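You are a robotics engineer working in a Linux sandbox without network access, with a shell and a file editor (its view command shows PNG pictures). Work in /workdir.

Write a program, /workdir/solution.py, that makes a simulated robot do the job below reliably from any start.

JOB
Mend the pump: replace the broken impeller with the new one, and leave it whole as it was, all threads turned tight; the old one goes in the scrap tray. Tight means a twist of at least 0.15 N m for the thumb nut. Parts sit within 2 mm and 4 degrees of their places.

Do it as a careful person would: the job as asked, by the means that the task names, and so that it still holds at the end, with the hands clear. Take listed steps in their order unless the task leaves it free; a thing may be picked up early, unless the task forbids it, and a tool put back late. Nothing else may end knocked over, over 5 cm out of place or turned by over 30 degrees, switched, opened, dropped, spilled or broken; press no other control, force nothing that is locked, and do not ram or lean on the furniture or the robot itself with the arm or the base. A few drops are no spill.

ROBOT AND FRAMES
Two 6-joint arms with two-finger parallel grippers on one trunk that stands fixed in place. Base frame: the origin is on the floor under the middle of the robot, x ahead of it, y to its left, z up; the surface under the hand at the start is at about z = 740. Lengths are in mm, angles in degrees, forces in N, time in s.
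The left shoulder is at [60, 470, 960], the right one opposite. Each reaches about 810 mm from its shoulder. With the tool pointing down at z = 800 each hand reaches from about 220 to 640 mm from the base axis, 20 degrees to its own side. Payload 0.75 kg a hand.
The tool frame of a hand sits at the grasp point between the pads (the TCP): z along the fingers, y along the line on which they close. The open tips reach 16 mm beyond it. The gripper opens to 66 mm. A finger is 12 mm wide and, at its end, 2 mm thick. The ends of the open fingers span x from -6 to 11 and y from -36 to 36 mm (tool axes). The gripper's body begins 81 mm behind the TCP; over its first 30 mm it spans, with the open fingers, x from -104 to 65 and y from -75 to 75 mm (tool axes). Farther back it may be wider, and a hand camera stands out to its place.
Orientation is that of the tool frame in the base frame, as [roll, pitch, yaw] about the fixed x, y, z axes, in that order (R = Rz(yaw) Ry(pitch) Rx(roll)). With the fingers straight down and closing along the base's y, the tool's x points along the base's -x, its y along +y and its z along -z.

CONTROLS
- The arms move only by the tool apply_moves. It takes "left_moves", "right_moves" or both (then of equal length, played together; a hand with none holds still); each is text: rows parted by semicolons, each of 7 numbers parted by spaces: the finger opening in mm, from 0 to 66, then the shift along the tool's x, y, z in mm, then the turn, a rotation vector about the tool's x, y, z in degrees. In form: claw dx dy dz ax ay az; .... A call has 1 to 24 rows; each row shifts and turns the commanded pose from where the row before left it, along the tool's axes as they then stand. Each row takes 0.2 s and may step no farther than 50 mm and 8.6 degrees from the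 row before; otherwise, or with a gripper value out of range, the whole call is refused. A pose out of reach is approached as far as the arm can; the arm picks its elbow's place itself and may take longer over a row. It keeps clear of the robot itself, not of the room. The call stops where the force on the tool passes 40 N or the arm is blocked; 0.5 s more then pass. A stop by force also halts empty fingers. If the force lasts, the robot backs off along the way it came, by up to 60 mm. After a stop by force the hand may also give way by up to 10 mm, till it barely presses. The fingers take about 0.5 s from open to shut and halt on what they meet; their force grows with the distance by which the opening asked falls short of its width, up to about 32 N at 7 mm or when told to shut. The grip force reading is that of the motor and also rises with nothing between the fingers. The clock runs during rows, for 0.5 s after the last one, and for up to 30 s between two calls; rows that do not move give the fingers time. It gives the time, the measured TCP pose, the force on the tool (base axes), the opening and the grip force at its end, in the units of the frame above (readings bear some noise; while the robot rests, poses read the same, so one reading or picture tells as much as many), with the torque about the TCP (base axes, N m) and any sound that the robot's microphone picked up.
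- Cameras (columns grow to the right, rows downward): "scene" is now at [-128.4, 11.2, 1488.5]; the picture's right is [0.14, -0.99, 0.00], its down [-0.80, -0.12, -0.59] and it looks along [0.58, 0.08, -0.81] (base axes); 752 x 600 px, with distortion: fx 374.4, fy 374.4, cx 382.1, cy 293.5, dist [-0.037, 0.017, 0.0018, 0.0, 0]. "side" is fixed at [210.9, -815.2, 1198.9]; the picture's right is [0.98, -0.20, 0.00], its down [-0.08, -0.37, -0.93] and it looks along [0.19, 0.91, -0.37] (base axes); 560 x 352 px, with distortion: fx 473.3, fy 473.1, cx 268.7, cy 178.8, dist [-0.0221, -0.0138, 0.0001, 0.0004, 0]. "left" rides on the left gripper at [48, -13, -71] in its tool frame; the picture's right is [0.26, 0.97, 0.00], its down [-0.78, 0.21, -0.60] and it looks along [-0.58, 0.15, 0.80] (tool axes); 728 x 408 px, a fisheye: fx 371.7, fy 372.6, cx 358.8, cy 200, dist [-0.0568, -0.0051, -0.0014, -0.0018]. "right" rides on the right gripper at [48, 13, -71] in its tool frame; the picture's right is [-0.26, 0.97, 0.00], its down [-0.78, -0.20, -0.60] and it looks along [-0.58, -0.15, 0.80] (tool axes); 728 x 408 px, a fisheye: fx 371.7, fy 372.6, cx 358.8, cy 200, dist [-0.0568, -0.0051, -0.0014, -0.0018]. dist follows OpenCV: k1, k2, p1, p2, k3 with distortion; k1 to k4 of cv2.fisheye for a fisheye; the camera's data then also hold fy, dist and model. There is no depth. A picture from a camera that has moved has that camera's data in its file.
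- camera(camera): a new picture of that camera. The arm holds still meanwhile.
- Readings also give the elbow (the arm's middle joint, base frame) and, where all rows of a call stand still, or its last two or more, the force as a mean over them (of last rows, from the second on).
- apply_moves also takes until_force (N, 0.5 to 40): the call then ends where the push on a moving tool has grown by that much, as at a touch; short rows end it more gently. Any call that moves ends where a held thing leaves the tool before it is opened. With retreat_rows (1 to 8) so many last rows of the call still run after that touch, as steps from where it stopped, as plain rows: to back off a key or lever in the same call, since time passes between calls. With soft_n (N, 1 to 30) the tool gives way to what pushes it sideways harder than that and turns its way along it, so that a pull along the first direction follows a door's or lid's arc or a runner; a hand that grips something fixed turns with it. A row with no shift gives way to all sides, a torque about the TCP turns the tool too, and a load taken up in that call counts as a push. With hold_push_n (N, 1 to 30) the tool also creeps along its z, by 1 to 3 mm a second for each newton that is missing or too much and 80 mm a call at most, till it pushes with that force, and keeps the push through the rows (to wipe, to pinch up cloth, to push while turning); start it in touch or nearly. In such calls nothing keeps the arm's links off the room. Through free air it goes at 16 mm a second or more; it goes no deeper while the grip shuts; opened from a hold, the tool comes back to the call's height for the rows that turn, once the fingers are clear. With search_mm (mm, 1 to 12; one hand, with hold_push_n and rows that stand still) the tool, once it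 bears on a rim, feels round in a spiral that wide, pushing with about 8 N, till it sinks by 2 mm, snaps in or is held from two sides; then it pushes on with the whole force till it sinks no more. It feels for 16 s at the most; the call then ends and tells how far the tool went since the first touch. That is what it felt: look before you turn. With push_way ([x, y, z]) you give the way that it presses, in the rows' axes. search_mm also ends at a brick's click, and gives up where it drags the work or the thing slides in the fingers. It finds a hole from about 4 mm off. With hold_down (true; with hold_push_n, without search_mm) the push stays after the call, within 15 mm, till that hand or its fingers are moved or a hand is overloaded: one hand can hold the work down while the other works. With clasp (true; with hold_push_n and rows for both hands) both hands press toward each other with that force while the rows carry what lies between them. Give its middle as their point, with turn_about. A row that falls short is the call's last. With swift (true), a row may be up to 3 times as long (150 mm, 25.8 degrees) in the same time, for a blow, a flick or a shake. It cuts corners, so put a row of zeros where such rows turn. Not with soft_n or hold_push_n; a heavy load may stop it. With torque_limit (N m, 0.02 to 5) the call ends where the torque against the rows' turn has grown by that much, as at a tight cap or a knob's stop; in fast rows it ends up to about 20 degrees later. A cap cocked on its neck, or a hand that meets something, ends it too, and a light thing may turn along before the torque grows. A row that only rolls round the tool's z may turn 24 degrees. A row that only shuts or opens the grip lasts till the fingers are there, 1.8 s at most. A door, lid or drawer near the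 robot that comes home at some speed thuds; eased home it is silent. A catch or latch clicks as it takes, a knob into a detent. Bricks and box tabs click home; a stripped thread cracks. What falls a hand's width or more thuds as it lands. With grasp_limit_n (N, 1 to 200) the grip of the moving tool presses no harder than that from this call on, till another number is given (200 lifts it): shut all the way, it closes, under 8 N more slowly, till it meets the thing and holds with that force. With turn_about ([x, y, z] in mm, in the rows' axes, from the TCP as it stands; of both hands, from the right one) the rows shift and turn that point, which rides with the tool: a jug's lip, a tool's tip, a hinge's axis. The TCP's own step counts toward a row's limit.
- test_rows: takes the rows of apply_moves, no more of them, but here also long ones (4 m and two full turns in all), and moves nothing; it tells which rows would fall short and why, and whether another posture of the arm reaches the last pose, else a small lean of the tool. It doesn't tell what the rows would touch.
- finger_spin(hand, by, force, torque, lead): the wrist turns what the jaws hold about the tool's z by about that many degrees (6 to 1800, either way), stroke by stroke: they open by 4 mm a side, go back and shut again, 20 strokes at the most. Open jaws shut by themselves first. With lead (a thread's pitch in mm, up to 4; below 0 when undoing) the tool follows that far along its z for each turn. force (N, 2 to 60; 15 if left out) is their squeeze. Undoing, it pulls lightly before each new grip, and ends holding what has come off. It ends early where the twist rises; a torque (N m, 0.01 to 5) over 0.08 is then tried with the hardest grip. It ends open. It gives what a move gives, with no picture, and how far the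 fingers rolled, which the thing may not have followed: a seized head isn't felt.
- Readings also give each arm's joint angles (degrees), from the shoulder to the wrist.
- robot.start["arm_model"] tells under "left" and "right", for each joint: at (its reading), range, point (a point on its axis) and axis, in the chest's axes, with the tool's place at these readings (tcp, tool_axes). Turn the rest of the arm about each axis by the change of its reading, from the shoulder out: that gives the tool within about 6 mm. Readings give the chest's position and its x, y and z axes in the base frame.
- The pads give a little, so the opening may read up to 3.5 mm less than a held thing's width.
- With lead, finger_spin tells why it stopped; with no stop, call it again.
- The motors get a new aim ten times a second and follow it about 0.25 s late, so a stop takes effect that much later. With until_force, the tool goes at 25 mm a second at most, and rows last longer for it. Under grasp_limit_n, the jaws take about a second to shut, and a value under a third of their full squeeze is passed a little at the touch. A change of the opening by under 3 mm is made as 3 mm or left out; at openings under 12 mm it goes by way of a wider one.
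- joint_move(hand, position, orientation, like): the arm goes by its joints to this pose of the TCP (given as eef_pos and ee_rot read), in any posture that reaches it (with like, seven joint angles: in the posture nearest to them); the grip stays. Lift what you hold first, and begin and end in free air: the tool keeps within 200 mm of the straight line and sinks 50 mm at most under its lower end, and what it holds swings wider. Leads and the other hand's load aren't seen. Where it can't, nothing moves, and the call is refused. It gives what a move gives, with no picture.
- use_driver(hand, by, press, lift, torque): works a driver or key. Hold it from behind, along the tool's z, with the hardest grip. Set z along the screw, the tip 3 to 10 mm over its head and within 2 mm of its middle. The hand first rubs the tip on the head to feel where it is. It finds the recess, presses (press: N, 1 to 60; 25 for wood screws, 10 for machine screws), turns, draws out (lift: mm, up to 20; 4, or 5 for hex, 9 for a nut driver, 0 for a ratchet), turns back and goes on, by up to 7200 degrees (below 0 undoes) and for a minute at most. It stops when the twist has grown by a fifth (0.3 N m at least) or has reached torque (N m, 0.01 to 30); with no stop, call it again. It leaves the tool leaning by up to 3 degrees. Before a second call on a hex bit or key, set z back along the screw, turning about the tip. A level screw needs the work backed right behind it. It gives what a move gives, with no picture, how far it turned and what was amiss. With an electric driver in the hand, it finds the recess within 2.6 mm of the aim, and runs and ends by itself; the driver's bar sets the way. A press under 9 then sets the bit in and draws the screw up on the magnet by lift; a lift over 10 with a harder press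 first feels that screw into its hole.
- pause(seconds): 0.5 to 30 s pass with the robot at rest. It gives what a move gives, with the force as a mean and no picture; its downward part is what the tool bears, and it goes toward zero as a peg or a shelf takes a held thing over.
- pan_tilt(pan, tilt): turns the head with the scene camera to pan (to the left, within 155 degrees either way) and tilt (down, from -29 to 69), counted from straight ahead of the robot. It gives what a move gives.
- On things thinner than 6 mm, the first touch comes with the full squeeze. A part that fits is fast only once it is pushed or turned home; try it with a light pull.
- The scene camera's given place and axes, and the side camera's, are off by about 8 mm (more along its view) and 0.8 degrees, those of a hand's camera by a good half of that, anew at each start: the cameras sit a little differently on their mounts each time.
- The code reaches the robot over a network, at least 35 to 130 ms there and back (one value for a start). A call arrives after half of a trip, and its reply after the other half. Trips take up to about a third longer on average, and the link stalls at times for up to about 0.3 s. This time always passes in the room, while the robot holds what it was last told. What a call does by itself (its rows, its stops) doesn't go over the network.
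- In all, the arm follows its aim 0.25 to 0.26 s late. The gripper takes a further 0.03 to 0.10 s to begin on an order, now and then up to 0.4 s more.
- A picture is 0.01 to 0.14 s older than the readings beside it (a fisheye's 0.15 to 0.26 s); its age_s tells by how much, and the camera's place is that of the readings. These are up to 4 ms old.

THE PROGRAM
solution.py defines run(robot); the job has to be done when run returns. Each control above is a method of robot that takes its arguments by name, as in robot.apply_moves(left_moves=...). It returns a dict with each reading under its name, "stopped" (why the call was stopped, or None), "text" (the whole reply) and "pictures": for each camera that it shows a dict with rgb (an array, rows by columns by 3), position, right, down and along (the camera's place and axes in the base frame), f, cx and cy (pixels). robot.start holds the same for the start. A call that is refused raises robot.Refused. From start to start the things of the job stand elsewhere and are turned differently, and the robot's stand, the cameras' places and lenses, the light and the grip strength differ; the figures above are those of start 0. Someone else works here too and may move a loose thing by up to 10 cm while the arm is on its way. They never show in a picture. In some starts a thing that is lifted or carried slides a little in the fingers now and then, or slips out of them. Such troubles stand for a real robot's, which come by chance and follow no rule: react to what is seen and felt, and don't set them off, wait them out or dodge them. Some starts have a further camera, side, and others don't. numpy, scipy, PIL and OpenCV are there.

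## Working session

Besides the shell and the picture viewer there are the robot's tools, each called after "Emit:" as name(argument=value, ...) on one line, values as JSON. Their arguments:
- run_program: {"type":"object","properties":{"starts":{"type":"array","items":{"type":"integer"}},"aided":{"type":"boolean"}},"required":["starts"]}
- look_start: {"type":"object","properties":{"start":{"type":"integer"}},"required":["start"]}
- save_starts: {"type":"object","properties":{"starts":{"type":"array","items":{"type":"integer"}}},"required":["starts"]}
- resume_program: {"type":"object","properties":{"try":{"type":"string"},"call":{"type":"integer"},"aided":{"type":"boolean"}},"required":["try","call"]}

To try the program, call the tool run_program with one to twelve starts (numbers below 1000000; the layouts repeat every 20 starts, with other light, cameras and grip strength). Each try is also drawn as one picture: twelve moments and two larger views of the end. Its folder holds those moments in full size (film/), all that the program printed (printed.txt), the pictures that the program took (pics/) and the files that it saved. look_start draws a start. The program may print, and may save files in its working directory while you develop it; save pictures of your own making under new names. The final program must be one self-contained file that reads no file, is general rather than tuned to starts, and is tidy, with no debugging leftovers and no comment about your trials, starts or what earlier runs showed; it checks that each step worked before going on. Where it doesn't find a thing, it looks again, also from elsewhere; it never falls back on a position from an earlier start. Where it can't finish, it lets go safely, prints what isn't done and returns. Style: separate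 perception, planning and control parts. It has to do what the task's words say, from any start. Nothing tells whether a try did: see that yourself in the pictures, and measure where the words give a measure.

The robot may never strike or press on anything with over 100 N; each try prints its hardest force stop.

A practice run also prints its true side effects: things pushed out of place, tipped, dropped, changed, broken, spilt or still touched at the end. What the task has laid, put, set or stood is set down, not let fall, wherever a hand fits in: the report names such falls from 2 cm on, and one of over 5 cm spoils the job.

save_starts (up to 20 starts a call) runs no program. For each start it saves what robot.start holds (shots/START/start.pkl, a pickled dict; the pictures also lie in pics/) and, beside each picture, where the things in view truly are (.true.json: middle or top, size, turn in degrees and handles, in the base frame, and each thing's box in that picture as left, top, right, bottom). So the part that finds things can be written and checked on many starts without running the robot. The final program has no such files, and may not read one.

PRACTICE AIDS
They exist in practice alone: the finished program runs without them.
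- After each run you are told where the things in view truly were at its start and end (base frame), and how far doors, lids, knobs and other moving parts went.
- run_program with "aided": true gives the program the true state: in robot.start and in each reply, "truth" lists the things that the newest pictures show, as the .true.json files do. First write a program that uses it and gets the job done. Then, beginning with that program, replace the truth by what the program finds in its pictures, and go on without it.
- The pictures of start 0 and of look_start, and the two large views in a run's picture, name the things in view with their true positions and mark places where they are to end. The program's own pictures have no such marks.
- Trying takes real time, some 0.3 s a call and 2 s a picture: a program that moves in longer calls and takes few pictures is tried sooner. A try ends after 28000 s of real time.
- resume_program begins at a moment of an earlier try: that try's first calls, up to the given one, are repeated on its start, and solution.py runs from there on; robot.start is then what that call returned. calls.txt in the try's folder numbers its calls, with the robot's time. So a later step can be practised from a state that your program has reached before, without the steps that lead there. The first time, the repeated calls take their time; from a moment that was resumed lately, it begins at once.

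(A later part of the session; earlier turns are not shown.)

```bash
cd /workdir && cat src/40_plan.py
```

```text
# ======================================================================================================
# Planning: what lies where, how to hold a part, and where to lay it aside
# ======================================================================================================

PINCH = np.array([1.0, 0.0, 10.0])
STEADY_STRETCH, EASY_STRETCH, FULL_STRETCH = 570.0, 580.0, 590.0
STROKE_OPENING = 33.0
RELAY_COST = 10.0
TRUNK = 190.0
UNEASY, UNSAFE = 10.0, 30.0
BACK_LEAN = -30.0


class Part:
    """A loose part: how it is gripped, where it belongs on the pump, and where it is.

    Pinch is the height of the grip over its foot, and the slants are the hand's headings at which the fingers fit.
    At the height of the mouth the foot meets its stud or shaft, and at that of the rest it comes to lie by itself.
    It looks the same after a turn by the period (0: by any angle), and nearly so after a turn by one of the twins.
    """

    def __init__(self, name, shape, seat, *, pinch, width, opening, squeeze, radius, mouth, rest, period,
                 twins=(), slants=None):
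        self.name, self.shape, self.seat = name, shape, seat
        self.pinch, self.width, self.opening, self.squeeze, self.slants = pinch, width, opening, squeeze, slants
        self.radius, self.mouth, self.rest, self.period, self.twins = radius, mouth, rest, period, twins
        self.height = max(solid[4] for solid in shape.solids)
        self.hover = resting(seat, mouth + 5)
        self.mounted, self.lost, self.fell = True, False, False
        self.frame = None
        self.arm = self.held = None
        self.undone = 0.0

    def fills(self, gap):
        return abs(gap - self.width) < 3.5

    def grip_point(self, frame):
        """Where the fingers meet the part. On its head it is taken higher up, so that they clear the table."""
        return carry(frame, (self.pinch - 5 * (tilt_of(frame) > 135)) * UP)

    @property
    def loose(self):
        return not self.mounted and self.arm is None and self.frame is not None

    @property
    def fallen(self):
        """Whether it is a nut that lies on its side or head, or is held as such a one was found."""
        return self.shape is NUT and (abs(lean_of(self)) > 38 if self.arm else self.loose and tilt_of(self.frame) > 45)

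    @property
    def slid(self):
        """Whether it has slid far down between the fingers."""
        return self.pinch - carry(inv(self.held), PINCH)[2] < -4.5

    @property
    def rise(self):
        """How far a nut stands above its seat, going by the turns that it was given."""
        return np.clip(self.undone, 0, THREAD) * LEAD / 360

    @property
    def yaws(self):
        return np.arange(0, self.period, 12) if self.period else (0,)

    def doubt(self, sideways, height, tilt, yaw):
        return doubt_of(sideways, height, tilt, yaw if self.period else 0.01)


class Bench:
    """What is known of the things on the table."""

    def __init__(self):
        self.nuts = [Part("thumb nut", NUT, shift(*stud + NUT_SEAT * UP), pinch=31.5, width=23.0, opening=36,
                          squeeze=24, radius=12, mouth=88, rest=78, period=0) for stud in STUDS]
        self.cover = Part("cover", COVER, shift(0, 0, FLANGE), pinch=47, width=33.5, opening=54, squeeze=200,
                          radius=66, mouth=88, rest=FLANGE, period=360, twins=(-130, -115, 115, 130))
        impeller = partial(Part, seat=shift(0, 0, IMPELLER_SEAT), squeeze=200, radius=24, mouth=84, rest=72.5)
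        self.old = impeller("broken impeller", OLD_IMPELLER, pinch=21, width=12.5, opening=30, period=360,
                            slants=[slant for slant in range(0, 360, 15) if slant % 90])
        self.new = impeller("new impeller", NEW_IMPELLER, pinch=10, width=45, opening=58, period=90,
                            slants=range(0, 360, 90))
        self.new.mounted = False
        self.parts = self.nuts + [self.cover, self.old, self.new]
        self.pump = self.board = self.tray = self.room = None

    def load_of(self, arm):
        return next((part for part in self.parts if part.arm is arm), None)

    def pump_shape(self, unsure=None, without=False):
        """The pump as it now looks. An unsure nut only hides things; on request the part is left out."""
        shape = BASE if self.cover.mounted else MOTOR
        for part in self.nuts + [self.cover] if self.cover.mounted else (self.old, self.new):
            if part.mounted and not (without and part is unsure):
                shape = shape.plus(part.shape, part.seat, edges=part is not unsure or part not in self.nuts)
            elif part in self.nuts and not part.mounted:
                shape = shape.plus(STUD, part.seat)
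        return shape

    def taken(self, frame, part):
        """Whether another part of this kind is known to be at this place."""
        alike = [other for other in self.parts if other is not part and other.radius == part.radius]
        return any((other.mounted or other.loose) and apart(frame, self.place_of(other)) < 15 for other in alike)

    def note_mounted(self, part, frame):
        """Notes that the part has come to rest on its studs or shaft."""
        if part in (self.old, self.new):
            part.seat = upright(0, 0, IMPELLER_SEAT, bearing((inv(self.pump) @ frame)[:, 0]))
        part.mounted, part.undone = True, THREAD * (part in self.nuts)

    def obstacles(self, but):
        shape = Shape().plus(MOTOR, self.pump, edges=False).plus(BOARD, self.board, edges=False)
        for part in self.parts:
            if part is not but and (part.mounted or part.loose):
                shape = shape.plus(part.shape, self.place_of(part), edges=False)
        return shape

    def place_of(self, part):
        return self.pump @ part.seat if part.mounted else part.frame

    def top(self):
        """The height of the tallest thing on the table. A part that was lost counts as being where it was lost."""
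        pump = TABLE + (FLANGE + self.cover.height if self.cover.mounted else IMPELLER_SEAT + self.old.height)
        return max([pump] + [part.frame[2, 3] + part.height for part in self.parts if part.loose])

    def level(self, point):
        """The height of the surface at this point."""
        surfaces = (self.board, 105, 150, BOARD_FLOOR), (self.tray, 75, 60, TRAY_FLOOR), (self.pump, 75, 65, PLATE_TOP)
        return TABLE + max(z * (outside(frame, point, x, y) < 0) for frame, x, y, z in surfaces)

    def spot_at(self, point):
        return shift(point[0], point[1], self.level(point))

    def spots_near(self, frame, part, radius):
        """The place of a part, set on the level of each surface within the radius, unless it is up on the pump."""
        if frame[2, 3] > TABLE + FLANGE - 5:
            return [standing(frame, frame[2, 3])]
        point = carry(frame, part.height / 2 * UP)
        levels = {self.level(point + polar(far, angle)) for far in (0, radius + 12) for angle in range(0, 360, 45)}
        return [shift(point[0], point[1], level) for level in levels]

    def margin(self, points):
        """How far the points lie within the open part of the table, which the board marks out."""
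        x, y = carry(inv(self.board), points).T[:2]
        return np.min([100 + x, 600 - x, 160 + y, 175 - y], axis=0)

    def headroom(self, points):
        """How far the points stay above the tray's rim and what stands round the open part of the table."""
        x, y = carry(inv(self.board), points).T[:2]
        rim = np.abs(outside(self.tray, points, 75, 60)) < 6
        heights = np.max([36 * rim, 44 * (x < -150), 76 * (x > 620), 1.4 * (y - 180)], axis=0)
        return (points[:, 2] - TABLE - heights).min()

    def crowding(self, part, points, taken):
        """By how much the part, stood at each point, would lack room to its neighbours and to edges."""
        on_board = carry(inv(self.board), points)
        gaps = [np.abs(outside(self.board, points, 102, 147)) - 10, outside(self.tray, points, 75, 60) - 12,
                outside(self.pump, points, 75, 65) - 6, self.margin(points)]
        gaps += [norm((on_board - peg)[:, :2], axis=1) - 13 for peg in BOARD_PEGS]
        for other, frame in [(other, other.frame) for other in self.parts if other.loose and other is not part] + taken:
            elbow_room = 12 if self.cover in (part, other) else 34
            gaps.append(norm(points[:, :2] - frame[:2, 3], axis=1) - other.radius - elbow_room)
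        return np.maximum(0, part.radius - np.min(gaps, axis=0))


def outside(frame, points, half_x, half_y):
    """How far the points lie outside an oblong; inside it, the value is negative."""
    return (np.abs(carry(inv(frame), points)[..., :2]) - (half_x, half_y)).max(-1)


def grasp(point, heading, lean):
    return pose(tool_axes(heading, lean), point) @ shift(*-PINCH)


def stretch(arm, tool):
    return norm(carry(tool, (0, 0, -HAND)) - arm.shoulder)


def lean_for(arm, point, heading, reach):
    """The least lean of the hand that brings the point within reach."""
    leans = np.radians(np.arange(46))[:, None]
    wrists = point + (HAND + PINCH[2]) * (np.cos(leans) * UP - np.sin(leans) * polar(1, heading))
    reached = norm(wrists - arm.shoulder, axis=1) <= reach
    return float(reached.argmax()) if reached.any() else 90.0


def within_reach(arm, tool):
    """The pose, leaned farther if the arm would be overstretched."""
    across = polar(1, bearing(tool[:3, 3] - arm.shoulder) - 90)
    for lean in range(40):
        leaned = pose(turn(lean * across) @ tool[:3, :3], tool[:3, 3])
        if stretch(arm, leaned) <= FULL_STRETCH:
            break
    return leaned


def lean_of(part):
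    """By how much the hand leans forward while the part in it is upright."""
    return np.degrees(np.arctan2(-part.held[0, 2], -part.held[2, 2]))


def hand_for(part, frame, heading=None):
    """The hand's pose that brings the held part to the frame; with a heading, the part is turned to suit it."""
    if heading is not None:
        frame = frame @ pose(about_z(heading - heading_of(frame @ inv(part.held))))
    return frame @ inv(part.held)


def viewpoint(arm, point, depth, swing=0.0):
    """A pose from which the hand's camera has the point in clear view, about this far beyond the fingers."""
    heading = bearing(point - arm.shoulder) + swing
    for lean in range(0, 40, 2):
        tool = pose(tool_axes(heading, lean), point) @ shift(0.36 * (depth - 60), 0, -depth)
        if stretch(arm, tool) <= STEADY_STRETCH:
            break
    return tool


def hand_points(gap, fineness=7):
    """Points on the outside of the fingers, the gripper's body and its camera."""
    body = [(x, y, -81) for x in np.linspace(-104, 65, 9) for y in np.linspace(-75, 75, 8)]
    camera = [(x, y, -54) for x in (45, 68) for y in np.linspace(-38, 38, 6)]
    return np.vstack([web(hull, fineness) for hull in finger_hulls(gap)] + [body, np.add(body, (0, 0, -30)), camera])


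class Hold:
    """A way for an arm to hold a part: the hand's heading and lean, the risk of that, and its cost in all."""

    def __init__(self, arm, heading, lean):
        self.arm, self.heading, self.lean = arm, heading, lean
        self.risk = self.cost = 0.0

    def tool(self, part, frame):
        """The hand's pose on the part, tilted along with one that is propped on an edge.

        A flat grip is made with the middle of the pads, a round one near the hand's axis.
        """
        level = standing(frame, frame[2, 3]) if 7 < tilt_of(frame) < 45 else frame
        tool = grasp(part.grip_point(level), self.heading, self.lean) @ shift(-2 * bool(part.slants), 0, 0)
        return frame @ inv(level) @ tool


class Judge:
    """Rates poses of the open hand round a part."""

    def __init__(self, bench, part, fineness=7):
        self.bench, self.obstacles, self.hand = bench, bench.obstacles(part), hand_points(part.opening, fineness)

    def risk(self, arm, tool):
        """How near the pose comes to the arm's limits and to obstacles."""
        joints, outline = backward(tool, arm.shoulder), carry(tool, self.hand)
        clearance = min(self.obstacles.clearance(outline), norm(outline[:, :2], axis=1).min() - TRUNK)
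        strain = [abs(joints[3]) - 65, 20 - joints[4], abs(joints[5]) - 130, stretch(arm, tool) - FULL_STRETCH]
        closeness = [0.5 * (12 - clearance), 4 * (3 - clearance), -3 * self.bench.headroom(outline)]
        return np.maximum(0, strain + closeness).sum()

    def rated(self, hold, tool, surcharge):
        """The hold with its risk and cost. A pose like one at which a pick has failed costs more."""
        failures = sum(norm(step_of(inv(tool) @ other) / (8, 8, 8, 25, 25, 25)) < 1 for other in hold.arm.failures)
        hold.risk = self.risk(hold.arm, tool)
        hold.cost = hold.risk + surcharge + 15 * failures
        return hold


def possible_holds(bench, arm, part, frame, least_lean=0.0, headings=None, rise=0.0, reach=EASY_STRETCH):
    """For each heading, the hold of the part at the frame that also allows lifting it by the rise."""
    point, judge = part.grip_point(frame), Judge(bench, part)
    azimuth = bearing(point - arm.shoulder)
    for heading in azimuth + np.arange(-90, 91, 10) if headings is None else headings:
        hold = Hold(arm, heading, max(least_lean, lean_for(arm, point + rise * UP, heading, reach)))
        yield judge.rated(hold, hold.tool(part, frame), hold.lean + 0.02 * abs(wrap(heading - azimuth)))


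def cheapest(holds):
    return min(holds, key=lambda hold: hold.cost)


def plan_hold(*where, **how):
    return cheapest(possible_holds(*where, **how))


def plan_transfer(bench, arm, part, source, goal):
    """The hold in which to take the part, so that the same grip can bring it to the goal."""
    yaw, holds = bearing(source[:, 0]), []
    if part is bench.cover and goal[2, 3] > TABLE + FLANGE:
        for offset in range(0, 360, 15):
            there = plan_hold(bench, arm, part, goal, headings=[bearing(goal[:, 0]) + offset])
            holds.append(plan_hold(bench, arm, part, source, there.lean, [yaw + offset]))
            holds[-1].cost += there.cost - there.lean
        return cheapest(holds)
    least_lean, headings = plan_hold(bench, arm, part, goal).lean, yaw + np.array(part.slants) if part.slants else None
    for more_lean in (0, 12, 24):
        holds.append(plan_hold(bench, arm, part, source, least_lean + more_lean, headings, 20))
        holds[-1].cost += plan_hold(bench, arm, part, goal, holds[-1].lean).cost - holds[-1].lean
        if holds[-1].risk < UNEASY:
            break
    return cheapest(holds)


def rate_spots(bench, part, arms, lean, taken=()):
    """Points all over the table, and how poor a place each is to stand the part for these arms at this lean."""
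    points = GRID[::2, ::2].reshape(-1, 3)
    from_pump = norm(points - bench.pump[:3, 3], axis=1)
    costs = 3 * bench.crowding(part, points, list(taken)) + 0.005 * from_pump
    costs += 0.5 * np.maximum(0, (150 if part in bench.nuts else 115) - from_pump)
    costs += 14 * np.maximum(0, 1 - bench.room[::2, ::2].ravel() / (part.radius + 12)) ** 2
    costs += 0.6 * np.maximum(0, TRUNK + 105 - norm(points[:, :2], axis=1))
    farthest = EASY_STRETCH - 6 + HAND * np.sin(np.radians(lean))
    for arm in arms:
        radius = norm(points[:, :2] - arm.shoulder[:2], axis=1)
        costs += np.maximum(0, radius - farthest) + 0.2 * np.maximum(0, 280 + 9 * lean - radius)
    return points, costs


def plan_spot(bench, *what, **how):
    """The best free place to stand a part, and how poor a place it is."""
    points, costs = rate_spots(bench, *what, **how)
    return bench.spot_at(points[costs.argmin()]), costs.min()


def hand_at(bench, part, goal):
    """The hand's pose that brings the held part to the goal. Only the cover has to be turned right on the pump."""
    if part is bench.cover and goal[2, 3] > TABLE + FLANGE:
        return hand_for(part, goal)
    holds = possible_holds(bench, part.arm, part, goal, lean_of(part))
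    return hand_for(part, goal, min(holds, key=lambda hold: hold.cost + 4 * hold.lean).heading)


def plan_route(bench, arms, part, goal):
    """How to take the part for the goal, and a spot on which to take it anew if that is easier than going direct."""
    def easiest(start, end):
        return cheapest(plan_transfer(bench, arm, part, start, end) for arm in arms)

    direct = easiest(bench.place_of(part), goal)
    routes = [(direct.cost, direct, None)]
    for lean in (0, 6, 12, 18, 24) if direct.cost > RELAY_COST else ():
        spot, poorness = plan_spot(bench, part, arms, lean)
        first, second = easiest(bench.place_of(part), spot), easiest(spot, goal)
        routes.append((max(second.cost + 0.25 * first.cost, 0.6 * first.cost) + poorness + 4, first, spot))
    return min(routes, key=lambda route: route[0])[1:]


def plan_removal(bench, arms, part):
    """The hold in which to take a nut or the cover off, and where to stand it. Nuts leave room for the cover."""
    taken = [] if part is bench.cover else [(bench.cover, plan_removal(bench, arms, bench.cover)[1])]
    options = []
    for arm in arms:
        for least_lean in (0, 5, 10, 15):
            hold = plan_hold(bench, arm, part, bench.pump @ part.hover, least_lean)
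            spot, poorness = plan_spot(bench, part, [arm], hold.lean, taken)
            options.append((hold.cost + poorness, hold, spot))
    return min(options, key=lambda option: option[0])[1:]


def leaned_holds(bench, arm, nut, point, headings, lean):
    """For each heading, the hold at this lean on a fallen nut whose knob is at the point."""
    judge = Judge(bench, nut, 3)
    for heading in headings:
        tool = grasp(point, heading, lean)
        yield judge.rated(Hold(arm, heading, lean), tool, max(0, stretch(arm, raised(tool, 45)) - STEADY_STRETCH))


def plan_fallen_hold(bench, arms, nut):
    """The hold across the knob of a fallen nut: leaned back if there is room for that, and else as there is room."""
    point, knob = nut.grip_point(nut.frame), bearing(nut.frame[:, 2])
    headings = np.arange(0, 360, 15) if tilt_of(nut.frame) > 135 else np.array([knob])
    holds = [hold for arm in arms for hold in leaned_holds(bench, arm, nut, point, headings, BACK_LEAN)]
    if cheapest(holds).cost > UNEASY:
        holds += [hold for arm in arms for lean in (0, -12, 12, -24, 24, 36)
                  for hold in leaned_holds(bench, arm, nut, point, np.r_[headings, headings + 180], lean)]
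    return min(holds, key=lambda hold: hold.cost + 0.2 * abs(hold.lean))


def plan_righting(bench, nut):
    """How to leave a fallen nut that is held: upright if the hand can lean so far, else on its side, else on its head.

    A nut that is left lying is so placed that the hand has room to lean back when it takes it anew.
    """
    upright_lean = lean_of(nut)
    for tilt, tolerance, most in ((0, 8, 48), (81, 35, 42), (180, 90, 42)):
        needed = upright_lean - tilt * np.sign(upright_lean)
        lean = np.clip(needed, BACK_LEAN, most)
        if abs(needed - lean) < tolerance:
            break
    stances = [(180 * (upright_lean < 0), lean, 12), (0, BACK_LEAN, 12)] if tilt else [(0, lean, nut.pinch)]
    points, costs = rate_spots(bench, nut, [nut.arm], 0)
    options, headings = [], np.arange(0, 360, 20)
    for k in np.argsort(costs)[:1500:25]:
        spot = bench.spot_at(points[k])
        holds = [leaned_holds(bench, nut.arm, nut, carry(spot, z * UP), headings + about, by) for about, by, z in stances]
        options += [(costs[k] + sum(hold.cost for hold in each), spot, each[0].heading) for each in zip(*holds)]
    _, spot, heading = min(options, key=lambda option: option[0])
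    frame = grasp(spot[:3, 3], heading, lean) @ nut.held
    return raised(frame, spot[2, 3] - carry(frame, np.vstack(NUT.hulls()))[:, 2].min())


def plan_scrap_spot(bench, arms):
    """The middle of the tray, or a nearer place on its floor if that is a long reach."""
    points = [carry(bench.tray, (x, y, TRAY_FLOOR)) for x in (0, -30, 30) for y in (0, -15, 15)]
    return shift(*min(points, key=lambda point: max(560, min(norm((point - arm.shoulder)[:2]) for arm in arms))))


def in_tray(bench, frame):
    return outside(bench.tray, frame[:3, 3], 75, 60) < -10


def plan_sweep(bench, nut, arm, tool):
    """The angles of the last joint between which the fingers clear the pump and still sit well on the nut."""
    obstacles, hand = bench.obstacles(nut), hand_points(STROKE_OPENING)
    middle, margin = arm.joints_for(tool)[5], np.interp(stretch(arm, tool), (550, 570), (4, 5.5))
    ends = []
    for way in (-5, 5):
        roll = 0
        while abs(middle + roll + way) < 163:
            rolled = tool @ pose(about_z(roll + way))
            if abs(roll) >= 20 and (obstacles.clearance(carry(rolled, hand)) < margin or abs(rolled[2, 1]) > 0.22):
                break
            roll += way
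        ends.append(middle + roll)
    return ends
```

```bash
cd /workdir && cat src/50_arm.py src/70_job.py
```

```text
# ======================================================================================================
# Control: the arms
# ======================================================================================================


class Trouble(Exception):
    """A step did not work."""


class PumpGone(Trouble):
    """The pump has to be found anew."""


class Arm:
    """One arm. Its poses are true ones: the joint offsets learnt from the pictures are allowed for."""

    SIDE_RUN = np.array([3.0, 0, 0, 3.0, 0, 3.0])
    FRICTION = np.array([0.15, 0.65, 0.5, 0.2, 0.2, 0.3])
    DOWNWARD = np.array([-1.0, 1, 1, -1, -1, -1])
    TRIM = np.array([-0.05, -0.55, 0.0, -0.2, -0.2, -0.3])

    def __init__(self, robot, side):
        self.robot, self.side = robot, side
        start = robot.start
        self.shoulder = np.array(start["chest position"]) + start["arm_model"][side]["point"][1]
        self.home = pose(tool_axes(0), (330, 400 if side == "left" else -400, 1020))
        self.offsets = np.array([0.0, -1.0, 1.5, 0.0, -1.5, 0.0])
        self.trim = self.TRIM.copy()
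        self.take_readings(start)
        self.aim, self.wanted = self.read.copy(), self.joints
        self.claw = 66.0
        self.failures = []
        self.given_mount = inv(self.read) @ View(start["pictures"][side]).camera
        self.mount = self.given_mount

    def take_readings(self, reply):
        axes = Rotation.from_euler("xyz", reply[self.side + "_ee_rot"], degrees=True).as_matrix()
        self.read = pose(axes, reply[self.side + "_eef_pos"])
        self.gap = reply[self.side + "_finger_gap"]
        self.twist = axes[:, 2] @ reply[self.side + "_torque"]
        self.reply = reply

    @property
    def joints(self):
        return backward(self.read, self.shoulder)

    @property
    def tool(self):
        return forward(self.joints + self.offsets, self.shoulder)

    def joints_for(self, tool):
        return backward(tool, self.shoulder) - self.offsets

    def halted(self, expected=False):
        """Whether the last call ended early, which leaves the command where the arm is."""
        early = bool(self.reply["stopped"]) or "out of reach" in self.reply["text"]
        if early:
            self.aim, self.wanted = self.read.copy(), self.joints
        if self.reply["stopped"] and not expected:
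            raise Trouble(f"the {self.side} arm stopped: {self.reply['stopped']}")
        return early

    def play(self, rows, may_stop=False, **options):
        """Plays the rows and tells whether all of them ran."""
        for first in range(0, len(rows), 24):
            batch = np.round(rows[first:first + 24], 3)
            text = "; ".join(" ".join("%.3f" % value for value in row) for row in batch)
            self.take_readings(self.robot.apply_moves(**{self.side + "_moves": text}, **options))
            self.claw = batch[-1][0]
            if self.halted(may_stop):
                return False
            for row in batch:
                self.aim = self.aim @ step(row[1:])
        return True

    def steer(self, commands):
        """Leads the commanded pose through these joint angles."""
        rows, at = [], self.aim
        for command in commands:
            whole = step_of(inv(at) @ forward(command, self.shoulder))
            count = int(max(1, np.ceil(norm(whole[:3]) / 49), np.ceil(norm(whole[3:]) / 8.5)))
            stations = [at @ step(whole * k / count) for k in range(count + 1)]
            rows += [(self.claw, *step_of(inv(a) @ b)) for a, b in zip(stations, stations[1:])]
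            at = stations[-1]
        self.play(rows)

    def jump(self, command):
        """Commands these joint angles outright, which also clears the drift that rows leave."""
        aim = forward(command, self.shoulder)
        try:
            self.take_readings(self.robot.joint_move(
                hand=self.side, position=aim[:3, 3].tolist(), like=list(self.reply[self.side + "_joint angles"]),
                orientation=Rotation.from_matrix(aim[:3, :3]).as_euler("xyz", degrees=True).tolist()))
            self.aim = aim
            self.halted()
        except self.robot.Refused:
            self.steer([command])
        self.wanted = self.joints

    def led(self, joints, way):
        """What to command so that joints that turn this way (-1 to 1) come to rest at these angles."""
        return joints + self.trim + (way - self.DOWNWARD) * self.FRICTION

    def move(self, *tools, pace=40.0):
        """Goes straight from pose to pose, leading each joint by its friction. A long roll keeps off the joint's end."""
        commands = []
        for tool in tools:
            at, roll = forward(self.wanted + self.offsets, self.shoulder), self.joints_for(tool)[5] - self.wanted[5]
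            roll *= abs(roll) > 120
            whole = step_of(inv(at) @ tool @ pose(about_z(-roll)))
            count = int(max(1, np.ceil(norm(whole[:3]) / pace), np.ceil(norm(whole[3:] + roll * UP) / 8)))
            for share in np.arange(1, count + 1) / count:
                station = at @ step(whole * share) @ pose(about_z(roll * share))
                before, self.wanted = self.wanted, self.joints_for(station)
                swing = (self.wanted - before) * count
                commands.append(self.led(self.wanted, np.clip(swing / (0.25, 0.25, 0.25, 2, 0.25, 1), -1, 1)))
        self.steer(commands)

    def sink(self, tool):
        """Goes on down to a pose below."""
        self.jump(self.joints_for(tool) + self.trim)

    def settle(self, tool, point=PINCH, within=1.0, height=22.0):
        """Comes down onto the pose till the given point of the hand rests on its goal.

        The joints stick and slip, so that small corrections fail; each attempt takes a whole new run-up.
        """
        for attempt in range(10):
            aside = self.joints_for(within_reach(self, raised(tool, height + 20))) + self.SIDE_RUN
            self.move(raised(tool, height), forward(aside + self.offsets, self.shoulder), pace=15)
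            self.sink(raised(tool, height))
            self.sink(tool)
            miss = norm((carry(self.tool, point) - carry(tool, point)) * (1, 1, 0.4))
            if miss < within * (1 + 0.08 * attempt):
                return
            self.trim += (self.joints_for(tool) - self.joints) * np.clip(miss / 2, 0.4, 1.0)
            self.trim = np.clip(self.trim, self.TRIM - 1.5, self.TRIM + 1.5)
        if miss > 2 + within:
            self.trim = self.TRIM.copy()
            raise Trouble(f"the {self.side} hand does not get to its place")

    def relax(self, share=1.0):
        """Takes the lead off the joints, so that they neither creep nor push."""
        self.wanted = self.joints
        self.steer([self.led(self.wanted, (1 - share) * self.DOWNWARD)])

    def press(self, force):
        """Presses straight down with this force and comes back. Gives what was heard."""
        command, down = backward(self.aim, self.shoulder), -2 * self.aim[2, :3]
        self.play([(self.claw, *down, 0, 0, 0)] * 24, may_stop=True, until_force=force)
        heard = self.reply.get("heard") or ""
        self.jump(command)
        return heard

    def grip(self, claw, **options):
        self.play([(claw, 0, 0, 0, 0, 0, 0)] * 2, **options)

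    def roll(self, angle, claw, rate=23.9, lead=0.0, **options):
        """Sets the fingers, then rolls the hand, following a thread with this lead."""
        count = max(1, int(np.ceil(abs(angle) / rate)))
        rows = [(claw, 0, 0, 0, 0, 0, 0)] + [(claw, 0, 0, lead * angle / 360 / count, 0, 0, angle / count)] * count
        self.play(rows, **options)
        self.wanted = self.joints

    def roll_to(self, angle, claw):
        self.roll(angle - backward(self.aim, self.shoulder)[5], claw)

    def rest(self):
        self.take_readings(self.robot.pause(seconds=0.5))

    def picture(self):
        self.rest()
        return View(self.robot.camera(camera=self.side)["pictures"][self.side])

    def look(self):
        view = self.picture()
        self.read = view.camera @ inv(self.given_mount)
        view.camera = self.tool @ self.mount
        view.cover_up([carry(inv(self.mount), hull) for hull in finger_hulls(self.gap)])
        return view

    def learn_mount(self):
        """Learns how the camera sits on the hand, and tells whether that worked."""
        view = self.picture()
        self.given_mount = inv(self.read) @ view.camera
        fit = find_fingers(view, self.read, self.gap)
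        if fit.good(0.7, 80):
            self.mount = inv(fit.frame) @ view.camera
        return fit.good(0.7, 80)


# ======================================================================================================
# The job
# ======================================================================================================


class Job(Hands):
    """The steps of the job. Each can be begun anew from whatever state a mishap has left."""

    def steps(self):
        bench = self.bench
        steps = [("find the things", self.prepare)]
        steps += [(f"take off thumb nut {k + 1}", partial(self.remove, nut)) for k, nut in enumerate(bench.nuts)]
        steps += [("take off the cover", partial(self.remove, bench.cover)),
                  ("put the broken impeller in the scrap tray", self.scrap),
                  ("press the new impeller on", partial(self.mount, bench.new)),
                  ("put the cover on", partial(self.mount, bench.cover))]
        steps += [(f"screw thumb nut {k + 1} tight", partial(self.mount, nut)) for k, nut in enumerate(bench.nuts)]
        return steps

    def prepare(self):
        self.survey()
        for arm in self.arms:
            self.calibrate(arm)
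        self.align_head()

    def remove(self, part):
        """Takes a nut or the cover off the pump and stands it on a free spot."""
        bench = self.bench
        self.survey()
        if part.loose:
            if apart(part.frame, bench.pump) < 100:
                self.fetch(part, plan_spot(bench, part, self.arms, 0)[0])
                self.put_aside(part, [part.arm])
            return
        for angle in THREAD + np.array([60, 600, 1300, 2400]):
            if part in bench.nuts and part.undone < angle - 60:
                self.unscrew(part, angle)
            hold, spot = plan_removal(bench, self.arms, part)
            if self.take(part, hold):
                return self.set_down(part, spot)
        raise Trouble(f"the {part.name} does not come off")

    def scrap(self):
        """Lays the broken impeller in the tray. If it fell in there, it is taken up once more and laid down."""
        bench, part = self.bench, self.bench.old
        self.survey()
        if part.fell or not (part.loose and in_tray(bench, part.frame)):
            part.fell = False
            self.fetch(part, plan_scrap_spot(bench, self.arms))
            arm = part.arm
            self.travel(arm, within_reach(arm, viewpoint(arm, carry(bench.tray, 15 * UP), 150)))
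            if not self.sight_tray(arm):
                self.survey()
            self.set_down(part, plan_scrap_spot(bench, [arm]))
        arm = self.nearest_arm(bench.tray)
        if not self.visit(arm, part, part.frame):
            self.search(part)
        self.travel(arm, viewpoint(arm, carry(bench.tray, 15 * UP), 150))
        self.sight_tray(arm)
        if not in_tray(bench, part.frame):
            raise Trouble("the broken impeller is not in the tray")

    def mount(self, part):
        """Puts a part on the pump and makes it fast."""
        bench = self.bench
        if part is bench.cover and part.mounted and not self.sits_right(part):
            self.take(part, self.handiest(part))
        if not part.mounted:
            self.fetch(part, bench.pump @ part.hover)
            self.dock(part)
            bench.note_mounted(part, part.arm.tool @ part.held)
            self.let_go(part)
        if part in bench.nuts:
            self.screw_tight(part)
        elif part is bench.new:
            self.press_home(part)
        elif not self.sits_right(part):
            raise Trouble(f"the {part.name} does not sit right")

    def sits_right(self, part):
        hold = self.handiest(part)
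        self.reach_over(part, hold)
        off = self.sight_mounted(hold.arm, part)[1]
        return norm(off[:3]) < 1.8 and norm(off[3:]) < 3

    def free_hands(self):
        """Draws the hands out of the work, sets down what they hold, and notes what has slipped out of them."""
        for arm in self.arms:
            arm.rest()
            part = self.bench.load_of(arm)
            if part and not part.fills(arm.gap):
                part.arm, part.frame, part.lost, part.fell = None, arm.tool @ part.held, True, True
            if not (part and part.arm):
                arm.relax()
                arm.grip(np.clip(arm.gap + 10, 30, 66))
            if apart(arm.tool, arm.home) > 40:
                arm.move(within_reach(arm, raised(arm.tool, 30)), pace=5)
            if part and part.arm:
                self.put_aside(part, [arm])

    def recover(self, trouble):
        """Empties the hands and finds what has gone astray."""
        self.free_hands()
        if isinstance(trouble, PumpGone):
            self.find_pump()
        for part in self.bench.parts:
            if part.lost:
                self.find_lost(part)

    def persist(self, action, remedy=None, attempts=7):
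        """Does a step, beginning it anew after each mishap and its remedy. Tells whether it was done."""
        trouble = None
        for _ in range(attempts):
            try:
                if trouble and remedy:
                    remedy(trouble)
                action()
                return True
            except (Trouble, self.robot.Refused) as mishap:
                trouble = mishap
                print(f"Mishap: {mishap}.")
        return False

    def withdraw(self):
        self.free_hands()
        for arm in self.arms:
            self.go_home(arm)


def run(robot):
    job = Job(robot)
    steps = job.steps()
    while steps and job.persist(steps[0][1], job.recover):
        print(f"Done: {steps.pop(0)[0]}.")
    job.persist(job.withdraw)
    if steps:
        print("Not done: " + "; ".join(name for name, _ in steps) + ".")
```

```bash
cd /workdir && cat src/60_skills.py
```

```text
# ======================================================================================================
# Control: finding, taking, setting down and fitting parts
# ======================================================================================================


class Eyes:
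    """Moves the cameras about and keeps the bench up to date. One arm works while the other waits at home."""

    def __init__(self, robot):
        self.robot = robot
        self.arms = [Arm(robot, "left"), Arm(robot, "right")]
        self.bench = Bench()
        self.calibration = Calibration(self.arms)
        self.slip = np.zeros(3)

    def travel(self, arm, goal):
        """Goes up, over everything that stands on the table, and down to the goal."""
        for other in self.arms:
            if other is not arm and goal is not arm.home:
                self.go_home(other)
        load = self.bench.load_of(arm)
        level = self.bench.top() + 22 + (load.pinch + 12 if load else 18)
        start, end = (raised(at, max(0, level - at[2, 3])) for at in (arm.tool, goal))
        near = apart(start, end) < 15 and norm(step_of(inv(start) @ end)[3:]) < 30
        legs = [] if near else [(start, 20), (end, 25 if load else 40)]
        for tool, pace in legs + [(goal, 20)]:
            tool = within_reach(arm, tool)
            if norm(step_of(inv(arm.tool) @ tool)) > 6:
                arm.move(tool, pace=pace)

    def go_home(self, arm):
        if norm((arm.tool - arm.home)[:3, 3]) > 40:
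            self.travel(arm, arm.home)

    def scenes(self):
        """Pictures from the head with the arms out of the way, each from another angle."""
        for turn_to in (None, (18, 45), (-18, 45), (0, 52)):
            for arm in self.arms:
                self.go_home(arm)
            if turn_to:
                self.robot.pan_tilt(pan=turn_to[0], tilt=turn_to[1])
            self.robot.pause(seconds=0.5)
            yield Scene(self.robot.camera(camera="scene")["pictures"]["scene"], self.slip)

    def survey(self):
        """Finds the board, the tray and the free room, and the pump if it is not yet known."""
        bench = self.bench
        for scene in self.scenes():
            bench.board, bench.tray = newest(scene.board(), bench.board), newest(scene.tray(), bench.tray)
            if bench.pump is None:
                bench.pump = scene.closed_pump(bench.pump_shape())
            if bench.board is not None and bench.tray is not None and bench.pump is not None:
                bench.room = scene.room()
                return
        raise Trouble("the pump, the board or the tray is not in sight")

    def calibrate(self, arm):
        """Learns how the camera sits and how far the joints are off, from three views of the pump."""
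        for inward in (0, 120, 220):
            self.travel(arm, shift(0, -np.sign(arm.shoulder[1]) * inward, 0) @ arm.home)
            if arm.learn_mount():
                break
        for depth, swing in ((160, 0), (120, 40), (120, -40)):
            self.travel(arm, viewpoint(arm, carry(self.bench.pump, 70 * UP), depth, swing))
            self.sight_pump(arm, arm.look())

    def align_head(self):
        """Learns how far the head's camera is off, from where it shows the pump."""
        seen = next(self.scenes()).closed_pump(self.bench.pump_shape())
        if seen is not None and apart(seen, self.bench.pump) < 40:
            self.slip += (self.bench.pump - seen)[:3, 3]

    def sight_pump(self, arm, view, unsure=None):
        """Where the pump stands as seen from this hand, if enough of it lies in the picture."""
        bench, shape = self.bench, self.bench.pump_shape(unsure)
        if view.shows(view.outline(shape, bench.pump)[1]).sum() < 32:
            return bench.pump
        fit = see_pump(view, shape, bench.pump)
        if not fit.good(0.4, 25):
            raise PumpGone("the pump is not where it was")
        bench.pump = self.calibration.learn(arm, view, fit, bench.pump)
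        return fit.frame

    def find_pump(self):
        bench = self.bench
        for scene in self.scenes():
            fit = hunt(scene.view, bench.pump_shape(), bench.pump, 120, range(-45, 46, 5))[0]
            if fit.good(0.4):
                bench.pump = standing(fit.frame, TABLE)
                self.calibration.forget_pump()
                return

    def sight_held(self, part):
        """Measures how the part sits in the fingers, and gives the picture with the part left out."""
        view = part.arm.look()
        fit = see_held(view, part, part.arm.tool)
        if not part.fills(part.arm.gap) or not fit.good(0.4, 25):
            raise Trouble(f"the {part.name} does not sit in the fingers")
        part.held = inv(part.arm.tool) @ fit.frame
        view.cover_up([carry(inv(view.camera) @ fit.frame, hull) for hull in part.shape.hulls()])
        return view

    def sight_mounted(self, arm, part):
        """Where a part stands on the pump, and how it lies to its seat."""
        view = arm.look()
        seat = self.sight_pump(arm, view, part) @ part.seat
        shape = part.shape.plus(self.bench.pump_shape(part, without=True), inv(part.seat), edges=False)
        fit = see_seated(view, part, shape, seat)
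        if not fit.good(0.4, 25):
            raise PumpGone(f"the {part.name} is not in its place on the pump")
        return fit.frame, step_of(inv(seat) @ fit.frame)

    def sight_loose(self, arm, part, expected, radius):
        """Updates the place of a part that rests on the table, and tells whether it is there."""
        fit = see_loose(arm.look(), self.bench, part, expected, radius)
        if fit:
            part.frame, part.lost = resting(fit.frame, fit.frame[2, 3], within=7), False
        return bool(fit)

    def visit(self, arm, part, expected):
        """Looks down on a place, and tells whether the part is there."""
        point = carry(expected, part.height * UP)
        near_pump = apart(expected, self.bench.pump) < 130
        arm.claw = part.opening
        depth = max(80, 2 * part.radius, near_pump * (self.bench.top() + 35 - point[2]))
        self.travel(arm, viewpoint(arm, point, depth))
        return self.sight_loose(arm, part, expected, 30)

    def nearest_arm(self, frame):
        return min(self.arms, key=lambda arm: norm(frame[:3, 3] - arm.shoulder))

    def likely_places(self, part):
        """Places where the head sees something like the part, and then places all round its last one."""
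        bench = self.bench
        around = raised(bench.board, BOARD_FLOOR) if part.frame is None else bench.spot_at(part.frame[:3, 3])
        for scene in self.scenes():
            yield from [guess for guess in scene.candidates(part, around) if not bench.taken(guess, part)][:4]
        for radius in (0, 60, 120):
            for angle in np.linspace(0, 360, radius // 10 or 1, endpoint=False):
                yield shift(*polar(radius, angle)) @ around

    def search(self, part):
        """Looks for a part that is not where it was, and checks each likely place with a hand."""
        bench, visited = self.bench, []
        for guess in self.likely_places(part):
            point = guess[:3, 3]
            open_table = bench.margin(point) > -45 and norm(point[:2]) > TRUNK + 45 and apart(guess, bench.pump) > 45
            if open_table and all(apart(guess, other) > 15 for other in visited):
                visited.append(guess)
                if self.visit(self.nearest_arm(guess), part, standing(guess, bench.level(point))):
                    return
        raise Trouble(f"the {part.name} is nowhere to be seen")

    def find_lost(self, part):
        """Looks for a part that has slipped out of the fingers. Over the pump it may have dropped back on."""
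        seat = self.bench.pump @ part.seat
        for level in (part.rest, part.mouth) if apart(part.frame, seat) < 40 else ():
            if self.visit(self.nearest_arm(seat), part, resting(seat, TABLE + level)):
                if apart(part.frame, seat) < 4 and abs(part.frame[2, 3] - TABLE - part.rest) < 5:
                    self.bench.note_mounted(part, part.frame)
                return
        self.search(part)

    def sight_tray(self, arm):
        """Looks at the tray from the hand, and tells whether it is about where it was."""
        bench, load = self.bench, self.bench.load_of(arm)
        view = self.sight_held(load) if load else arm.look()
        tray = see_tray(view, bench.tray)
        bench.tray = newest(tray, bench.tray)
        return tray is not None


class Hands(Eyes):
    """What the robot can do with a part."""

    FEELERS = [(0, 0, 0)] * 2 + [polar(radius, angle) for radius in (0.8, 1.5) for angle in range(0, 1800, 144)[:5]]

    def let_go(self, part):
        """Opens the fingers and draws the hand straight up."""
        arm = part.arm
        arm.relax()
        arm.grip(part.opening)
        part.arm = None
        arm.move(raised(arm.tool, 25), pace=8)

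    def reach_over(self, part, hold):
        """Brings the open hand over the part, with a look at the pump if the part is on it."""
        hold.arm.claw = part.opening
        self.travel(hold.arm, raised(hold.tool(part, self.bench.place_of(part)), 45))
        if part.mounted:
            self.sight_pump(hold.arm, hold.arm.look(), part)

    def take(self, part, hold):
        """Takes the part from the table or off the pump. Tells whether it came free."""
        arm, bench = hold.arm, self.bench
        if part.loose and hold.risk > UNSAFE:
            raise Trouble(f"the {part.name} lies where no hand can safely take it")
        failures = arm.failures
        if part.loose:
            arm.failures = failures + [hold.tool(part, part.frame)]
        self.reach_over(part, hold)
        arm.settle(raised(hold.tool(part, bench.place_of(part)), 24), within=3)
        if part.mounted:
            frame = self.sight_mounted(arm, part)[0]
        elif self.sight_loose(arm, part, part.frame, 8):
            frame = part.frame
        else:
            raise Trouble(f"the {part.name} is gone")
        arm.settle(hold.tool(part, frame))
        arm.relax(0.5)
        arm.grip(0, grasp_limit_n=part.squeeze)
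        if not part.fills(arm.gap):
            raise Trouble(f"the fingers did not close on the {part.name}")
        start = arm.tool
        if part.mounted and part in bench.nuts:
            arm.move(raised(start, 12), pace=2)
            if arm.tool[2, 3] < start[2, 3] + 4:
                arm.relax()
                arm.grip(part.opening)
                return False
        part.arm, part.held, part.mounted, part.undone = arm, inv(start) @ frame, False, 0.0
        arm.move(raised(start, 26), pace=3)
        arm.move(within_reach(arm, raised(start, 45)), pace=10)
        self.sight_held(part)
        arm.failures = failures
        return True

    def set_down(self, part, spot, any_yaw=True):
        """Lowers the part till it touches, and lets go."""
        arm, bench = part.arm, self.bench
        heading = heading_of(hand_at(bench, part, spot)) if any_yaw else None
        self.travel(arm, hand_for(part, raised(spot, 30), heading))
        try:
            self.sight_held(part)
            clear = 8
        except Trouble:
            if not part.fills(arm.gap):
                raise
            clear = 24
        goal = hand_for(part, spot, heading)
        arm.move(raised(goal, clear), pace=8)
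        lag = arm.tool[2, 3] - goal[2, 3] - clear
        for height in range(clear - 11 if clear < 12 else clear - 5, -25, -4):
            arm.move(raised(goal, height - lag), pace=3)
            if arm.tool[2, 3] > goal[2, 3] + height + 2.5:
                break
        part.frame = resting(arm.tool @ part.held, spot[2, 3])
        self.let_go(part)
        if not self.sight_loose(arm, part, part.frame, 8):
            print(f"The {part.name} does not stand where it was set down.")

    def put_aside(self, part, arms):
        """Sets the held part down within reach of these arms, or a fallen nut as near to upright as can be."""
        if part.fallen:
            self.set_down(part, plan_righting(self.bench, part), any_yaw=False)
        else:
            self.set_down(part, plan_spot(self.bench, part, arms, lean_of(part))[0])

    def fetch(self, part, goal):
        """Gets the part into a hand that can bring it to the goal, by way of the table if no one arm does both."""
        bench = self.bench
        for _ in range(12):
            if part.arm:
                reaches = not part.fallen and stretch(part.arm, hand_at(bench, part, goal)) < FULL_STRETCH + 4
                if reaches and not part.slid:
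                    return
                self.put_aside(part, [part.arm] if reaches else self.arms)
                continue
            if part.frame is None and not part.mounted:
                self.search(part)
            elif part.loose and not self.visit(plan_route(bench, self.arms, part, goal)[0].arm, part, part.frame):
                self.search(part)
            if part.fallen:
                self.take(part, plan_fallen_hold(bench, self.arms, part))
                continue
            hold, spot = plan_route(bench, self.arms, part, goal)
            self.take(part, hold)
            if spot is not None:
                self.set_down(part, spot)
        raise Trouble(f"the {part.name} cannot be brought to its place")

    def sight_both(self, part):
        """The pump's place, and the pose of the held part in the pump's frame."""
        pump = self.sight_pump(part.arm, self.sight_held(part))
        return pump, inv(pump) @ part.arm.tool @ part.held

    def dock(self, part):
        """Threads the held part onto its studs or shaft, and lowers it till it rests."""
        arm, bench = part.arm, self.bench
        above = hand_at(bench, part, raised(bench.pump @ part.hover, 35))
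        heading = None if part is bench.cover else heading_of(above)
        self.travel(arm, above)
        pump, _ = self.sight_both(part)
        inward = polar(0.25, bearing(arm.shoulder - pump[:3, 3]))
        for feeler in self.FEELERS:
            aim = shift(*inward + feeler)
            for attempt in range(4):
                if part.slid:
                    raise Trouble(f"the {part.name} has slid in the fingers")
                arm.settle(hand_for(part, aim @ pump @ part.hover, heading), part.held[:3, 3], 0.4 if attempt else 0.8)
                pump, _ = self.sight_both(part)
                miss = step_of(inv(aim @ pump @ part.hover) @ arm.tool @ part.held)
                if norm(miss[:2]) < 0.55 and abs(miss[2]) < 2 and (heading is not None or abs(miss[5]) < 0.6):
                    break
            goal = hand_for(part, aim @ pump @ part.hover, heading)
            if self.lower(part, goal):
                return
            arm.move(raised(goal, 6), pace=3)
        raise Trouble(f"the {part.name} does not go on")

    def lower(self, part, goal):
        """Lowers the held part from the hover step by step, and tells whether it followed down to its rest."""
        top = part.hover[2, 3]
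        for level in [*np.arange(top - 9, part.rest, -9), part.rest - 2.5, part.rest - 7]:
            part.arm.sink(raised(goal, level - top))
            height = self.height_of(part)
            if height < part.rest + 1.5 or height > min(part.mouth - 2, level + 7):
                break
        return height < part.rest + 3

    def height_of(self, part):
        """How high the held part is in the pump's frame. The arm may be bent by a touch, so it learns nothing."""
        view = self.sight_held(part)
        fit = see_pump(view, self.bench.pump_shape(), self.bench.pump)
        return (inv(fit.frame if fit.good(0.4, 25) else self.bench.pump) @ part.arm.tool @ part.held)[2, 3]

    def handiest(self, part, reach=EASY_STRETCH):
        """The easiest hold on a part on the pump; the arm that is already there has some preference."""
        holds = [plan_hold(self.bench, arm, part, self.bench.place_of(part), reach=reach) for arm in self.arms]
        return min(holds, key=lambda hold: hold.cost + 2 * (apart(hold.arm.tool, hold.arm.home) < 60))

    def press_home(self, part):
        """Presses on the hub with the shut fingertips till the impeller snaps onto its seat."""
        hold = self.handiest(part)
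        arm = hold.arm
        self.reach_over(part, hold)
        tip = np.array([min(7, 3 + hold.lean / 2), 0, 16])
        frame = self.sight_mounted(arm, part)[0]
        for force in (31, 35, 38):
            tool = pose(tool_axes(hold.heading, hold.lean), carry(frame, (part.height + 3) * UP)) @ shift(*-tip)
            arm.grip(0)
            arm.settle(tool, tip, within=1.2)
            snapped = "snap" in arm.press(force)
            arm.move(raised(tool, 20), pace=8)
            arm.grip(part.opening)
            frame, off = self.sight_mounted(arm, part)
            if snapped:
                break
        if off[2] > (3.5 if snapped else 2.3):
            raise Trouble(f"the {part.name} does not snap on")

    def strokes(self, nut):
        """Readies the open hand for one stroke after another, and gives the arm and the range of its roll."""
        bench, hold = self.bench, self.handiest(nut, STEADY_STRETCH)
        arm = hold.arm
        self.reach_over(nut, hold)
        arm.claw = STROKE_OPENING
        for _ in range(40):
            arm.settle(raised(hold.tool(nut, bench.place_of(nut)), 26), within=3)
            tool = hold.tool(nut, raised(self.sight_mounted(arm, nut)[0], max(-0.5, 1.2 - 0.1 * hold.lean)))
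            arm.settle(tool, within=0.7)
            arm.relax(0.5)
            low, high = plan_sweep(bench, nut, arm, raised(tool, -nut.rise))
            middle, rise = arm.joints[5], nut.rise
            while True:
                yield arm, low, middle, high
                drift = carry(arm.tool, PINCH) - carry(tool, PINCH) - UP * (nut.rise - rise)
                if norm(drift[:2]) > 2.5 or abs(drift[2]) > 2.5 or not nut.fills(arm.gap):
                    break
            arm.roll_to(middle, STROKE_OPENING)
        raise Trouble("the hand does not stay on the thumb nut")

    def stroke(self, nut, arm, start, angle, squeeze, rate=23.9):
        """Takes the nut with the hand rolled to the start, and turns it by the angle."""
        arm.roll_to(start, STROKE_OPENING)
        before = arm.joints[5]
        arm.roll(angle, 0, rate, LEAD * (0 < nut.undone < THREAD), grasp_limit_n=squeeze)
        if nut.fills(arm.gap):
            nut.undone -= arm.joints[5] - before

    def leave_nut(self, arm, middle):
        arm.roll_to(middle, STROKE_OPENING)
        arm.move(raised(arm.tool, 25), pace=8)

    def unscrew(self, nut, angle):
        """Undoes the nut till it has been turned back by this angle in all."""
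        for arm, low, middle, high in self.strokes(nut):
            self.stroke(nut, arm, high, low - high, 32 if nut.undone < 100 else 22)
            if nut.undone >= angle:
                return self.leave_nut(arm, middle)

    def screw_tight(self, nut):
        """Runs the nut down, and turns it on till three firm turns in a row meet a twist that counts as tight."""
        firm = 0
        for arm, low, middle, high in self.strokes(nut):
            if nut.undone <= 0:
                firm = firm + 1 if self.try_twist(nut, arm, middle) > TIGHT + 0.05 * (nut.undone > -400) else 0
            if firm == 0:
                angle = min(high - low, max(80, nut.undone + 20))
                self.stroke(nut, arm, np.clip(middle - angle / 2, low, high - angle), angle, 20)
            if firm == 3 or nut.undone < -2500:
                break
        self.leave_nut(arm, middle)
        nut.undone = 0.0
        height = self.sight_mounted(arm, nut)[1][2]
        if firm < 3 or height > 1.5:
            nut.undone = max(0, height) * 360 / LEAD
            raise Trouble("the thumb nut is not down tight")

    def try_twist(self, nut, arm, middle):
        """Turns the nut on slowly with a firm grip, and gives the twist beyond the wrist's own friction."""
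        arm.roll_to(middle - 24, STROKE_OPENING)
        arm.roll(12, STROKE_OPENING, rate=4)
        friction = arm.twist
        arm.roll(24, 0, rate=4, grasp_limit_n=32)
        nut.undone -= 24
        return abs(arm.twist - friction) * nut.fills(arm.gap)
```

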